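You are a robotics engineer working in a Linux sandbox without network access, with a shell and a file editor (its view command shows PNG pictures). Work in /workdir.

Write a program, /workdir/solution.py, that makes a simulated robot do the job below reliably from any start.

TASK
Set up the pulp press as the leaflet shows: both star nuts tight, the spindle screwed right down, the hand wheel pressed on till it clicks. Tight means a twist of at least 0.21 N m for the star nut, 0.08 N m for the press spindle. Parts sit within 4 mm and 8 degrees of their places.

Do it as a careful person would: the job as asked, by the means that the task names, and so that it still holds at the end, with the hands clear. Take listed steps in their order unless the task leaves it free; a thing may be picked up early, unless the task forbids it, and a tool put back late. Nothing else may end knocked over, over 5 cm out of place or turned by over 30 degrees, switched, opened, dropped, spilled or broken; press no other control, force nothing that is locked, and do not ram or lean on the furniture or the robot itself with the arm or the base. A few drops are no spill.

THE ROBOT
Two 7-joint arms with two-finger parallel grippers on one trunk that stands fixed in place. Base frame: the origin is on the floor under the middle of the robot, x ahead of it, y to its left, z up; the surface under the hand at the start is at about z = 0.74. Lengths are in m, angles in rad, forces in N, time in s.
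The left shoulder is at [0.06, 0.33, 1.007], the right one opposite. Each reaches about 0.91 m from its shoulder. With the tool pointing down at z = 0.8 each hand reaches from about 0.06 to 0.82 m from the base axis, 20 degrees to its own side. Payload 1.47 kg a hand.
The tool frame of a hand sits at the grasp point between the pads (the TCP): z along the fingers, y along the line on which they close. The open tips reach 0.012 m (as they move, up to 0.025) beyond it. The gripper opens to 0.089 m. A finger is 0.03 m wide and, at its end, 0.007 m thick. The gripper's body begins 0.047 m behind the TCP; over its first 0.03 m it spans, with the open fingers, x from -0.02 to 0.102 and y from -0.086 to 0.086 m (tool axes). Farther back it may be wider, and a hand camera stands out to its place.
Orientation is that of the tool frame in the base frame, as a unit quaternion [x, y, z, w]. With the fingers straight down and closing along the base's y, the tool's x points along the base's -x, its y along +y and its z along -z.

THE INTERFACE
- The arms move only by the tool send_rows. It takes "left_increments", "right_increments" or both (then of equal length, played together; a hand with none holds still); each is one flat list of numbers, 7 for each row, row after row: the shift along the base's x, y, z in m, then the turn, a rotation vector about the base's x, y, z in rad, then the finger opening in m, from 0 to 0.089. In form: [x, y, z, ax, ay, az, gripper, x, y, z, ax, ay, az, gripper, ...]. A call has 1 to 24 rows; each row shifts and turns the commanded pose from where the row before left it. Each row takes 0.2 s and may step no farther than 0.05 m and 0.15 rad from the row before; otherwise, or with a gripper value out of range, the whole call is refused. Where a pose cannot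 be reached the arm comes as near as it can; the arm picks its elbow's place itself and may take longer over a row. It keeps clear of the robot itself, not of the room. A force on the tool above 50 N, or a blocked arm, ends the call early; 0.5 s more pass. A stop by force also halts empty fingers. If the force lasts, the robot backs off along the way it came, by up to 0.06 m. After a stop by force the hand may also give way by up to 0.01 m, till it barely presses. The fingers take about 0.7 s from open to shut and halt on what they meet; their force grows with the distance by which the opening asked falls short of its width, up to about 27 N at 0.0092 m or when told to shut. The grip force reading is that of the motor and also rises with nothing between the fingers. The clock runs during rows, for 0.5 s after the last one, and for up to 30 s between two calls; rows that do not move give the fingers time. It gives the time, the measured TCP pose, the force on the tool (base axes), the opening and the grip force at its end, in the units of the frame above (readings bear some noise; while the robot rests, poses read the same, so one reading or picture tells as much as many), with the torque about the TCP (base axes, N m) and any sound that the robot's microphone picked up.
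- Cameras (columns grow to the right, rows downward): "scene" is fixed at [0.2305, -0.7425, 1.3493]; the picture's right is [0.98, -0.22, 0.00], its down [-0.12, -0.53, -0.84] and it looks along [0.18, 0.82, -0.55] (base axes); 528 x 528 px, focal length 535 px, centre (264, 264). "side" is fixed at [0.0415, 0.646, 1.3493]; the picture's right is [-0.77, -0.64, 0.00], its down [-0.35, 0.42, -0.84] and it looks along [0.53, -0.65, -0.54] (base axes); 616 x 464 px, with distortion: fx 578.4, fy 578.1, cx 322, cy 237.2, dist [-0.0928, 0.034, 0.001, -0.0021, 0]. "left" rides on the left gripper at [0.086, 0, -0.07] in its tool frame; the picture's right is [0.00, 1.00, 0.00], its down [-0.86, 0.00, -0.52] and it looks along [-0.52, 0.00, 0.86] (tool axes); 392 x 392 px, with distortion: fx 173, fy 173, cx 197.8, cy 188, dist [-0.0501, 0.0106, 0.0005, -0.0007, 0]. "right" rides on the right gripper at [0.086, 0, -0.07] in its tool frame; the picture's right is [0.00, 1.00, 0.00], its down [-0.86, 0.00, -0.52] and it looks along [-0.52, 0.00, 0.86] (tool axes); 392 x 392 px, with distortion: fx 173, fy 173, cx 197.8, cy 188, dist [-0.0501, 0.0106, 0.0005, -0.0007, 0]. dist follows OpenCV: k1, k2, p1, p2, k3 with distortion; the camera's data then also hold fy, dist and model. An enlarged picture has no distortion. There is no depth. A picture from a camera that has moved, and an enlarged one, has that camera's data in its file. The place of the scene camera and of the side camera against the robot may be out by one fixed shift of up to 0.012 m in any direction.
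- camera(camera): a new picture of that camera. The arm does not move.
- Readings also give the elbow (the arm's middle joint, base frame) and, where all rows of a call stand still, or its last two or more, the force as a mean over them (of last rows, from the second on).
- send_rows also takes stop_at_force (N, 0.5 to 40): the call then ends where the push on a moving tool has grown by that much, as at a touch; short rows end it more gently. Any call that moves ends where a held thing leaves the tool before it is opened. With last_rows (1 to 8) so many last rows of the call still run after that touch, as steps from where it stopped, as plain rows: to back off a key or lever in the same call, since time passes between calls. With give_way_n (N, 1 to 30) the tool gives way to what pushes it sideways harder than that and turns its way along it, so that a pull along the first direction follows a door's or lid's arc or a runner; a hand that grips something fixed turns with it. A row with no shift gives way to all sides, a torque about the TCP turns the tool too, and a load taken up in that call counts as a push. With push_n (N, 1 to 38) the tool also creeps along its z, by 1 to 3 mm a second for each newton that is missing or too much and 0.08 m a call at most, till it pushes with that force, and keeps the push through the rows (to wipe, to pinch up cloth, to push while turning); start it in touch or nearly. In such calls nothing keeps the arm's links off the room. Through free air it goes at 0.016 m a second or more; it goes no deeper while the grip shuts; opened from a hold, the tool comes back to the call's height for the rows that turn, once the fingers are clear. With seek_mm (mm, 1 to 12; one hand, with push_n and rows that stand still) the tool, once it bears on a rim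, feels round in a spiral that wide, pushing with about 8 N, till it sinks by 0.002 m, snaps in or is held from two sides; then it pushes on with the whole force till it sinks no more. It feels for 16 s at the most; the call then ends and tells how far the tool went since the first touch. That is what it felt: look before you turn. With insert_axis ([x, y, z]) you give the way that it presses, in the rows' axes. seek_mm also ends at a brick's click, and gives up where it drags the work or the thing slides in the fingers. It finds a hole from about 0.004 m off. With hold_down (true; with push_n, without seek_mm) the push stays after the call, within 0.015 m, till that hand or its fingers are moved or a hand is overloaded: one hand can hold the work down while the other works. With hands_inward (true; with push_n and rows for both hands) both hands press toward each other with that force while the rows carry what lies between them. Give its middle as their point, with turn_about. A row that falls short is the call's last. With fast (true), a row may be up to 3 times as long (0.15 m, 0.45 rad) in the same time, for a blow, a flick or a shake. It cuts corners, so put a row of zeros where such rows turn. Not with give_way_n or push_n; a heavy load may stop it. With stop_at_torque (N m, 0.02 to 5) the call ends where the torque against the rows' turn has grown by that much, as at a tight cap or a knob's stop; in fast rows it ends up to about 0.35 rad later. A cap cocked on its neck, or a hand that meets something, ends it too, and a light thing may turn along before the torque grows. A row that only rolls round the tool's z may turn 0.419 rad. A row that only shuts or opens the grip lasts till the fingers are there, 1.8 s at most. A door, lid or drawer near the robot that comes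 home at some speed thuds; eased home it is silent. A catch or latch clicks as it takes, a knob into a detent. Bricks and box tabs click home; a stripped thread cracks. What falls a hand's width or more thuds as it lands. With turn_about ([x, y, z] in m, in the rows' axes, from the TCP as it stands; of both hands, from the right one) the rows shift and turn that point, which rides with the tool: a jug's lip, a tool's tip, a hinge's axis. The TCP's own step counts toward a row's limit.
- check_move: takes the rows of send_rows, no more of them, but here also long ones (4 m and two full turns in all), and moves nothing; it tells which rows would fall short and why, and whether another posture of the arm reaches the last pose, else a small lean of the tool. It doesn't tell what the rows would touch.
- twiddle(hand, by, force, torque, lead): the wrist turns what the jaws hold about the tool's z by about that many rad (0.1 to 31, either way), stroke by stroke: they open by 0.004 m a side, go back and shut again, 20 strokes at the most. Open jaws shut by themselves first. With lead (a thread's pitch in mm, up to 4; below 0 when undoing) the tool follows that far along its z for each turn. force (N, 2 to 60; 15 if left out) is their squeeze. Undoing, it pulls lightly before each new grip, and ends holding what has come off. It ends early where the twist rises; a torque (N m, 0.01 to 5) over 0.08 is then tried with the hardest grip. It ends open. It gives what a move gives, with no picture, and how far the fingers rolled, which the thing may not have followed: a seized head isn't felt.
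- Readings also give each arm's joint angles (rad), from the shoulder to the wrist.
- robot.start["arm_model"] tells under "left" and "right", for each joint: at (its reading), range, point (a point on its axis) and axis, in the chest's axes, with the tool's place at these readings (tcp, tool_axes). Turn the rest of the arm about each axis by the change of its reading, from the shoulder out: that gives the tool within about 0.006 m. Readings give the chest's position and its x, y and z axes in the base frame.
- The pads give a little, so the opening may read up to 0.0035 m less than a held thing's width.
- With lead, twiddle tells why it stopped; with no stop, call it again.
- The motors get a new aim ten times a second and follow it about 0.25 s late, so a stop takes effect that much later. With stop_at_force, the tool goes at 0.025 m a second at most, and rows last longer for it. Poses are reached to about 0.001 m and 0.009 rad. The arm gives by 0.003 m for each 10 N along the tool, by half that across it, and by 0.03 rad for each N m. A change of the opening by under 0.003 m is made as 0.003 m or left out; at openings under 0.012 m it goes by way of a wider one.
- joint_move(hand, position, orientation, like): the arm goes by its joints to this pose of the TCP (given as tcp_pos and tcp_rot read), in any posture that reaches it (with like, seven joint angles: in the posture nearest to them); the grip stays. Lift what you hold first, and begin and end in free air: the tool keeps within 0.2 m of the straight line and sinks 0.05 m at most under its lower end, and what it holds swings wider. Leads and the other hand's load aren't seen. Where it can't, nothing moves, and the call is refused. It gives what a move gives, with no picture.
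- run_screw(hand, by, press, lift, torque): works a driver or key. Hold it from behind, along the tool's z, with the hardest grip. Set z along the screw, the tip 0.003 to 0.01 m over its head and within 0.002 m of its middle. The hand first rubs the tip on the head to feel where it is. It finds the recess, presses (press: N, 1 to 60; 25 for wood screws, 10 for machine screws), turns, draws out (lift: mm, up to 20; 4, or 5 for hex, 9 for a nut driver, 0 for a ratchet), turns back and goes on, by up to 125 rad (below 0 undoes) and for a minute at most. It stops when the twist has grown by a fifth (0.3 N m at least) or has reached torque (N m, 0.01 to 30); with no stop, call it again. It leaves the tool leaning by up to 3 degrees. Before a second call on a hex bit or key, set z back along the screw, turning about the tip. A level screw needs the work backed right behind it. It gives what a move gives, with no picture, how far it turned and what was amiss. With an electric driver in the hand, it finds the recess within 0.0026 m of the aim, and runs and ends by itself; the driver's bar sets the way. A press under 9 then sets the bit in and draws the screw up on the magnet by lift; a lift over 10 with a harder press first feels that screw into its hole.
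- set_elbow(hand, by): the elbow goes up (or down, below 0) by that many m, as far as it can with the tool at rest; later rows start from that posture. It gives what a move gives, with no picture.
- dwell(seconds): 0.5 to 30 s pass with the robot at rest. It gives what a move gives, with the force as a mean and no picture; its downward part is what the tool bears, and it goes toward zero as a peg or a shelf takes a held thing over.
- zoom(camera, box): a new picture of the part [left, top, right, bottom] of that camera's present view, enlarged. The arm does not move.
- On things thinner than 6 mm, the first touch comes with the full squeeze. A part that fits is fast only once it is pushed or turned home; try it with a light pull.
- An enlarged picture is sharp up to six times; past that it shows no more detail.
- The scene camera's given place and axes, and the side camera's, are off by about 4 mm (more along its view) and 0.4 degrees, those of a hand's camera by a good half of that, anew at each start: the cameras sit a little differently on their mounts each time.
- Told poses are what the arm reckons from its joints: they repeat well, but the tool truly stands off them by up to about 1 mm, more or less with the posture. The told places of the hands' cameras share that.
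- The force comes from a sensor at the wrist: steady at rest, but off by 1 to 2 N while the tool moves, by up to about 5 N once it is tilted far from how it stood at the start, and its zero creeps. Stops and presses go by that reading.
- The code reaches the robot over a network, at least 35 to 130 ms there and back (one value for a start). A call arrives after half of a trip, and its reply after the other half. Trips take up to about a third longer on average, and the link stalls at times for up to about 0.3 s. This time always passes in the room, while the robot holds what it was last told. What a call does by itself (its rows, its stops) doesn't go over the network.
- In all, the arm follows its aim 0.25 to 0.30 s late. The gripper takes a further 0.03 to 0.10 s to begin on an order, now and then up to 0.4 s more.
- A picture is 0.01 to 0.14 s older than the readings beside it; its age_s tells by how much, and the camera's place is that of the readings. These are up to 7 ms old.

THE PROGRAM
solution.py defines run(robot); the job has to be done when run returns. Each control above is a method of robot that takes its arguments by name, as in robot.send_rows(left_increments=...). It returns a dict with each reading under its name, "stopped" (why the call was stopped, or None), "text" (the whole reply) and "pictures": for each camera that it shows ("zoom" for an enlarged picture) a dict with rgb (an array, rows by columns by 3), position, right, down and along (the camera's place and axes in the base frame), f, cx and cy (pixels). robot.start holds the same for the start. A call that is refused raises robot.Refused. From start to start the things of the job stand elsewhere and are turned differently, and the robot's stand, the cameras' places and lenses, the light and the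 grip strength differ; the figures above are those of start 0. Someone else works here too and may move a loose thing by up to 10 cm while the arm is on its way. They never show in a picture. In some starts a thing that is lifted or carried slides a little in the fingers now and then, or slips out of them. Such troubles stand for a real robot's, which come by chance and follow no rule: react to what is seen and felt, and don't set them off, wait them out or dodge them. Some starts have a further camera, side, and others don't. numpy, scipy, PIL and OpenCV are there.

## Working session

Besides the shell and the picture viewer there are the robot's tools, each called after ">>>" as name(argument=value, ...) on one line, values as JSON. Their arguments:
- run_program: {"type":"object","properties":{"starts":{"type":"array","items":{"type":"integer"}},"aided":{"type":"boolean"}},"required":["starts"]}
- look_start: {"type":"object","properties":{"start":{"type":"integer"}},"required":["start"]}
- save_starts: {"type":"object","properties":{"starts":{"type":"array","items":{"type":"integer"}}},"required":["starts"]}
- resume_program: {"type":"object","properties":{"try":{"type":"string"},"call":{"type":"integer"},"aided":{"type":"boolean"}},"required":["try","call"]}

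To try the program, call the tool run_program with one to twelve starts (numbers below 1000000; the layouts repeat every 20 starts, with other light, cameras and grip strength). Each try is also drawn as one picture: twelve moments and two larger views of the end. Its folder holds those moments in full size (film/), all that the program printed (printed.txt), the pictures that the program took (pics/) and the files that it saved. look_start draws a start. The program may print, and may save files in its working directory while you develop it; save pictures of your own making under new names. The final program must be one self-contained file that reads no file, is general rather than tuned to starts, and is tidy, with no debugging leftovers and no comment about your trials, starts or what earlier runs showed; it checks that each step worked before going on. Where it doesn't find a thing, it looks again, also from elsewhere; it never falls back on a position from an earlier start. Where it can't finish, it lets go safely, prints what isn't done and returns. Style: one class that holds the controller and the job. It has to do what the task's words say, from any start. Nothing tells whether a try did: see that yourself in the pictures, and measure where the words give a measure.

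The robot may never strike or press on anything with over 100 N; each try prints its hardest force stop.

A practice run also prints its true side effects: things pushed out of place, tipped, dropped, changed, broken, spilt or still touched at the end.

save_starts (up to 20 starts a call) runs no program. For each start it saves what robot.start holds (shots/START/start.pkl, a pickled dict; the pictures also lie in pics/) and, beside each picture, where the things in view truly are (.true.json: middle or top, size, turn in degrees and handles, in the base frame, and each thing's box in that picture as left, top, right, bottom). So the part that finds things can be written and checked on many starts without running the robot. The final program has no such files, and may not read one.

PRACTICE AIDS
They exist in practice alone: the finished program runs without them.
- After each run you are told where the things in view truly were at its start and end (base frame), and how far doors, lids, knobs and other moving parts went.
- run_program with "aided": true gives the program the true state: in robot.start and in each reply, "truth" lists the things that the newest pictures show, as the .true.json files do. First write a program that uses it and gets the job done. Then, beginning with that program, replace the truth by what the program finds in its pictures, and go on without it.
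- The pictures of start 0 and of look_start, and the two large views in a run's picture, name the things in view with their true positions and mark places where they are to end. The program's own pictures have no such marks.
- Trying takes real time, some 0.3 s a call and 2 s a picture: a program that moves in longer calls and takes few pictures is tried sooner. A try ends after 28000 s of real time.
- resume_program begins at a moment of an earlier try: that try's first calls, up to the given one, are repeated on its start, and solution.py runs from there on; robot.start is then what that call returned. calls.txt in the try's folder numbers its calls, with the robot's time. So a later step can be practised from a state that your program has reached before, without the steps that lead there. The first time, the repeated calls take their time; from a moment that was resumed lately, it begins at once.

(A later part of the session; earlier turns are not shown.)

>>> run_program(starts=[12,15,16,17,18,19], aided=true)

```text
start 12: the program ran to its end; ended at 123 s after 88 calls; force stops 0; side effects: none; picture: runs/014_start12/film.png
truly, at the start (base frame, m): press stand middle [0.408, -0.005, 0.824], turned -90.0 degrees; catch cup middle [0.235, 0.256, 0.76], turned -92.0 degrees; spouted pan middle [0.541, 0.188, 0.752], turned -50.0 degrees; pulp basket middle [0.355, 0.22, 0.77], turned -90.0 degrees; pressing plate middle [0.25, 0.16, 0.755], turned -93.0 degrees; press column middle [0.546, -0.176, 0.793], turned -99.0 degrees; press column middle [0.487, -0.167, 0.793], turned -99.0 degrees; press beam middle [0.249, -0.002, 0.749], turned -87.0 degrees; star nut middle [0.312, -0.16, 0.749], turned 96.0 degrees; star nut middle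 [0.341, -0.264, 0.749], turned 67.0 degrees; press spindle middle [0.395, -0.192, 0.753], turned -125.0 degrees; hand wheel middle [0.232, -0.252, 0.748], turned 87.0 degrees; peg board middle [0.487, -0.167, 0.76], turned -99.0 degrees; ginger shot bottle middle [0.41, -0.345, 0.78], turned -85.0 degrees; beet shot bottle middle [0.49, -0.345, 0.78], turned -75.0 degrees; kale shot bottle middle [0.33, -0.345, 0.78], turned -95.0 degrees
truly, at the end (base frame, m): press stand middle [0.408, -0.005, 0.824], turned -90.0 degrees; catch cup middle [0.235, 0.256, 0.76], turned -92.0 degrees; spouted pan middle [0.541, 0.188, 0.752], turned -50.0 degrees; pulp basket middle [0.355, 0.22, 0.77], turned -90.0 degrees; pressing plate middle [0.25, 0.16, 0.755], turned -93.0 degrees; press column middle [0.546, -0.176, 0.793], turned -99.0 degrees; press column middle [0.487, -0.167, 0.793], turned -99.0 degrees; press beam middle [0.249, -0.002, 0.749], turned -87.0 degrees; star nut middle [0.312, -0.16, 0.749], turned 96.0 degrees; star nut middle [0.341, -0.264, 0.749], turned 67.0 degrees; press spindle middle [0.395, -0.192, 0.753], turned -125.0 degrees; hand wheel middle [0.232, -0.252, 0.748], turned 87.0 degrees; carrot shot bottle middle [0.33, -0.42, 0.78], turned -100.0 degrees; kale shot bottle middle [0.33, -0.345, 0.78], turned -95.0 degrees; pear shot bottle middle [0.41, -0.42, 0.78], turned -90.0 degrees; ginger shot bottle middle [0.41, -0.345, 0.78], turned -85.0 degrees
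real 96.6947455406189 01:21:41

start 15: the program ran to its end; ended at 126 s after 88 calls; force stops 0; side effects: none; picture: runs/014_start15/film.png
truly, at the start (base frame, m): press stand middle [0.4, 0.123, 0.824], turned -88.0 degrees; catch cup middle [0.352, 0.267, 0.76], turned -17.0 degrees; spouted pan middle [0.543, 0.327, 0.752], turned -40.0 degrees; pulp basket middle [0.565, 0.083, 0.77], turned -160.0 degrees; pressing plate middle [0.383, 0.35, 0.755], turned -92.0 degrees; press column middle [0.577, -0.083, 0.793], turned -108.0 degrees; press column middle [0.52, -0.064, 0.793], turned -108.0 degrees; press beam middle [0.249, 0.09, 0.749], turned -100.0 degrees; star nut middle [0.319, -0.015, 0.749], turned -151.0 degrees; star nut middle [0.227, -0.142, 0.749], turned -147.0 degrees; press spindle middle [0.466, 0.014, 0.752], turned 95.0 degrees; hand wheel middle [0.358, -0.109, 0.748], turned 93.0 degrees; ginger shot bottle middle [0.41, -0.245, 0.78], turned -85.0 degrees; beet shot bottle middle [0.49, -0.245, 0.78], turned -75.0 degrees; peg board middle [0.52, -0.064, 0.76], turned -108.0 degrees; kale shot bottle middle [0.33, -0.245, 0.78], turned -95.0 degrees
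truly, at the end (base frame, m): press stand middle [0.4, 0.123, 0.824], turned -88.0 degrees; catch cup middle [0.352, 0.267, 0.76], turned -17.0 degrees; spouted pan middle [0.543, 0.327, 0.752], turned -40.0 degrees; pulp basket middle [0.565, 0.083, 0.77], turned -160.0 degrees; pressing plate middle [0.383, 0.35, 0.755], turned -92.0 degrees; press column middle [0.577, -0.083, 0.793], turned -108.0 degrees; press column middle [0.52, -0.064, 0.793], turned -108.0 degrees; press beam middle [0.249, 0.09, 0.749], turned -100.0 degrees; star nut middle [0.319, -0.015, 0.749], turned -151.0 degrees; star nut middle [0.227, -0.142, 0.749], turned -147.0 degrees; press spindle middle [0.466, 0.014, 0.752], turned 95.0 degrees; hand wheel middle [0.358, -0.109, 0.748], turned 93.0 degrees; carrot shot bottle middle [0.33, -0.32, 0.78], turned -100.0 degrees; shot rack middle [0.42, -0.48, 0.757], turned -90.0 degrees; pear shot bottle middle [0.41, -0.32, 0.78], turned -90.0 degrees; kale shot bottle middle [0.33, -0.245, 0.78], turned -95.0 degrees
real 102.94597005844116 01:21:28

start 16: the program ran to its end; ended at 119 s after 88 calls; force stops 0; side effects: none; picture: runs/014_start16/film.png
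truly, at the start (base frame, m): press stand middle [0.438, 0.0, 0.824], turned -84.0 degrees; catch cup middle [0.238, 0.256, 0.76], turned -108.0 degrees; spouted pan middle [0.508, 0.215, 0.752], turned -75.0 degrees; pulp basket middle [0.352, 0.259, 0.77], turned -94.0 degrees; pressing plate middle [0.258, 0.146, 0.755], turned -94.0 degrees; press column middle [0.532, -0.182, 0.793], turned -100.0 degrees; press column middle [0.473, -0.171, 0.793], turned -100.0 degrees; press beam middle [0.281, -0.004, 0.749], turned -78.0 degrees; star nut middle [0.322, -0.135, 0.749], turned 76.0 degrees; star nut middle [0.305, -0.185, 0.749], turned -94.0 degrees; press spindle middle [0.392, -0.164, 0.762], turned 75.0 degrees; hand wheel middle [0.274, -0.265, 0.748], turned 78.0 degrees; peg board middle [0.473, -0.171, 0.76], turned -100.0 degrees; ginger shot bottle middle [0.41, -0.345, 0.78], turned -85.0 degrees; beet shot bottle middle [0.49, -0.345, 0.78], turned -75.0 degrees; kale shot bottle middle [0.33, -0.345, 0.78], turned -95.0 degrees
truly, at the end (base frame, m): press stand middle [0.438, 0.0, 0.824], turned -84.0 degrees; catch cup middle [0.238, 0.256, 0.76], turned -108.0 degrees; spouted pan middle [0.508, 0.215, 0.752], turned -75.0 degrees; pulp basket middle [0.352, 0.259, 0.77], turned -94.0 degrees; pressing plate middle [0.258, 0.146, 0.755], turned -94.0 degrees; press column middle [0.532, -0.182, 0.793], turned -100.0 degrees; press column middle [0.473, -0.171, 0.793], turned -100.0 degrees; press beam middle [0.281, -0.004, 0.749], turned -78.0 degrees; star nut middle [0.322, -0.135, 0.749], turned 76.0 degrees; star nut middle [0.305, -0.185, 0.749], turned -94.0 degrees; press spindle middle [0.392, -0.164, 0.762], turned 75.0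 degrees; hand wheel middle [0.274, -0.265, 0.748], turned 78.0 degrees; carrot shot bottle middle [0.33, -0.42, 0.78], turned -100.0 degrees; kale shot bottle middle [0.33, -0.345, 0.78], turned -95.0 degrees; pear shot bottle middle [0.41, -0.42, 0.78], turned -90.0 degrees; ginger shot bottle middle [0.41, -0.345, 0.78], turned -85.0 degrees
real 97.63675212860107 01:21:23

start 17: the program ran to its end; ended at 123 s after 88 calls; force stops 0; side effects: none; picture: runs/014_start17/film.png
truly, at the start (base frame, m): press stand middle [0.447, 0.139, 0.824], turned 21.0 degrees; catch cup middle [0.261, 0.372, 0.76], turned -87.0 degrees; spouted pan middle [0.541, 0.371, 0.752], turned 115.0 degrees; pulp basket middle [0.362, 0.322, 0.77], turned 19.0 degrees; pressing plate middle [0.246, 0.273, 0.755], turned -102.0 degrees; press column middle [0.541, -0.029, 0.793], turned -63.0 degrees; press column middle [0.487, -0.056, 0.793], turned -63.0 degrees; press beam middle [0.247, 0.094, 0.749], turned 106.0 degrees; star nut middle [0.327, -0.08, 0.749], turned 166.0 degrees; star nut middle [0.229, -0.098, 0.749], turned 74.0 degrees; press spindle middle [0.458, -0.092, 0.762], turned 172.0 degrees; hand wheel middle [0.345, -0.164, 0.748], turned 92.0 degrees; ginger shot bottle middle [0.41, -0.245, 0.78], turned -85.0 degrees; kale shot bottle middle [0.33, -0.245, 0.78], turned -95.0 degrees; peg board middle [0.487, -0.056, 0.76], turned -63.0 degrees; beet shot bottle middle [0.49, -0.245, 0.78], turned -75.0 degrees
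truly, at the end (base frame, m): press stand middle [0.447, 0.139, 0.824], turned 21.0 degrees; catch cup middle [0.261, 0.372, 0.76], turned -87.0 degrees; spouted pan middle [0.541, 0.371, 0.752], turned 115.0 degrees; pulp basket middle [0.362, 0.322, 0.77], turned 19.0 degrees; pressing plate middle [0.246, 0.273, 0.755], turned -102.0 degrees; press column middle [0.541, -0.029, 0.793], turned -63.0 degrees; press column middle [0.487, -0.056, 0.793], turned -63.0 degrees; press beam middle [0.247, 0.094, 0.749], turned 106.0 degrees; star nut middle [0.327, -0.08, 0.749], turned 166.0 degrees; star nut middle [0.229, -0.098, 0.749], turned 74.0 degrees; press spindle middle [0.458, -0.092, 0.762], turned 172.0 degrees; hand wheel middle [0.345, -0.164, 0.748], turned 92.0 degrees; carrot shot bottle middle [0.33, -0.32, 0.78], turned -100.0 degrees; shot rack middle [0.42, -0.48, 0.757], turned -90.0 degrees; pear shot bottle middle [0.41, -0.32, 0.78], turned -90.0 degrees; kale shot bottle middle [0.33, -0.245, 0.78], turned -95.0 degrees
real 99.46740698814392 01:21:41

start 18: the program ran to its end; ended at 131 s after 88 calls; force stops 0; side effects: none; picture: runs/014_start18/film.png
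truly, at the start (base frame, m): press stand middle [0.453, 0.12, 0.824], turned -90.0 degrees; catch cup middle [0.273, 0.368, 0.76], turned -92.0 degrees; spouted pan middle [0.548, 0.326, 0.752], turned -34.0 degrees; pulp basket middle [0.403, 0.343, 0.77], turned -94.0 degrees; pressing plate middle [0.293, 0.244, 0.755], turned -94.0 degrees; press column middle [0.613, -0.057, 0.793], turned -96.0 degrees; press column middle [0.553, -0.051, 0.793], turned -96.0 degrees; press beam middle [0.305, 0.09, 0.749], turned -105.0 degrees; star nut middle [0.417, -0.059, 0.749], turned 75.0 degrees; star nut middle [0.321, -0.055, 0.749], turned 94.0 degrees; press spindle middle [0.579, -0.008, 0.752], turned 4.0 degrees; hand wheel middle [0.391, -0.158, 0.748], turned 153.0 degrees; kale shot bottle middle [0.38, -0.245, 0.78], turned -95.0 degrees; ginger shot bottle middle [0.46, -0.245, 0.78], turned -85.0 degrees; peg board middle [0.553, -0.051, 0.76], turned -96.0 degrees; beet shot bottle middle [0.54, -0.245, 0.78], turned -75.0 degrees
truly, at the end (base frame, m): press stand middle [0.453, 0.12, 0.824], turned -90.0 degrees; catch cup middle [0.273, 0.368, 0.76], turned -92.0 degrees; spouted pan middle [0.548, 0.326, 0.752], turned -34.0 degrees; pulp basket middle [0.403, 0.343, 0.77], turned -94.0 degrees; pressing plate middle [0.293, 0.244, 0.755], turned -94.0 degrees; press column middle [0.613, -0.057, 0.793], turned -96.0 degrees; press column middle [0.553, -0.051, 0.793], turned -96.0 degrees; press beam middle [0.305, 0.09, 0.749], turned -105.0 degrees; star nut middle [0.417, -0.059, 0.749], turned 75.0 degrees; star nut middle [0.321, -0.055, 0.749], turned 94.0 degrees; press spindle middle [0.579, -0.008, 0.752], turned 4.0 degrees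; hand wheel middle [0.391, -0.158, 0.748], turned 153.0 degrees; carrot shot bottle middle [0.38, -0.32, 0.78], turned -100.0 degrees; shot rack middle [0.47, -0.48, 0.757], turned -90.0 degrees; kale shot bottle middle [0.38, -0.245, 0.78], turned -95.0 degrees; pear shot bottle middle [0.46, -0.32, 0.78], turned -90.0 degrees
real 106.57191014289856 01:21:32

start 19: the program ran to its end; ended at 121 s after 89 calls; force stops 0; side effects: none; picture: runs/014_start19/film.png
truly, at the start (base frame, m): press stand middle [0.382, 0.113, 0.824], turned -95.0 degrees; catch cup middle [0.229, 0.371, 0.76], turned -105.0 degrees; spouted pan middle [0.469, 0.29, 0.752], turned -100.0 degrees; pulp basket middle [0.334, 0.363, 0.77], turned -88.0 degrees; pressing plate middle [0.238, 0.268, 0.755], turned -96.0 degrees; press column middle [0.513, -0.074, 0.793], turned -105.0 degrees; press column middle [0.455, -0.058, 0.793], turned -105.0 degrees; press beam middle [0.24, 0.065, 0.749], turned -85.0 degrees; star nut middle [0.319, -0.017, 0.749], turned 87.0 degrees; star nut middle [0.254, -0.068, 0.749], turned -18.0 degrees; press spindle middle [0.369, -0.115, 0.752], turned 44.0 degrees; hand wheel middle [0.412, -0.163, 0.748], turned -95.0 degrees; peg board middle [0.455, -0.058, 0.76], turned -105.0 degrees; pulp press leaflet middle [0.705, -0.001, 0.873], turned -94.0 degrees; beet shot bottle middle [0.49, -0.245, 0.78], turned -75.0 degrees; ginger shot bottle middle [0.41, -0.245, 0.78], turned -85.0 degrees
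truly, at the end (base frame, m): press stand middle [0.382, 0.113, 0.824], turned -95.0 degrees; catch cup middle [0.229, 0.371, 0.76], turned -105.0 degrees; spouted pan middle [0.469, 0.29, 0.752], turned -100.0 degrees; pulp basket middle [0.334, 0.363, 0.77], turned -88.0 degrees; pressing plate middle [0.238, 0.268, 0.755], turned -96.0 degrees; press column middle [0.513, -0.074, 0.793], turned -105.0 degrees; press column middle [0.455, -0.058, 0.793], turned -105.0 degrees; press beam middle [0.24, 0.065, 0.749], turned -85.0 degrees; star nut middle [0.319, -0.017, 0.749], turned 87.0 degrees; star nut middle [0.254, -0.068, 0.749], turned -18.0 degrees; press spindle middle [0.369, -0.115, 0.752], turned 44.0 degrees; hand wheel middle [0.412, -0.163, 0.748], turned -95.0 degrees; carrot shot bottle middle [0.33, -0.32, 0.78], turned -100.0 degrees; shot rack middle [0.42, -0.48, 0.757], turned -90.0 degrees; pear shot bottle middle [0.41, -0.32, 0.78], turned -90.0 degrees; kale shot bottle middle [0.33, -0.245, 0.78], turned -95.0 degrees
real 99.23770475387573 01:21:25
```

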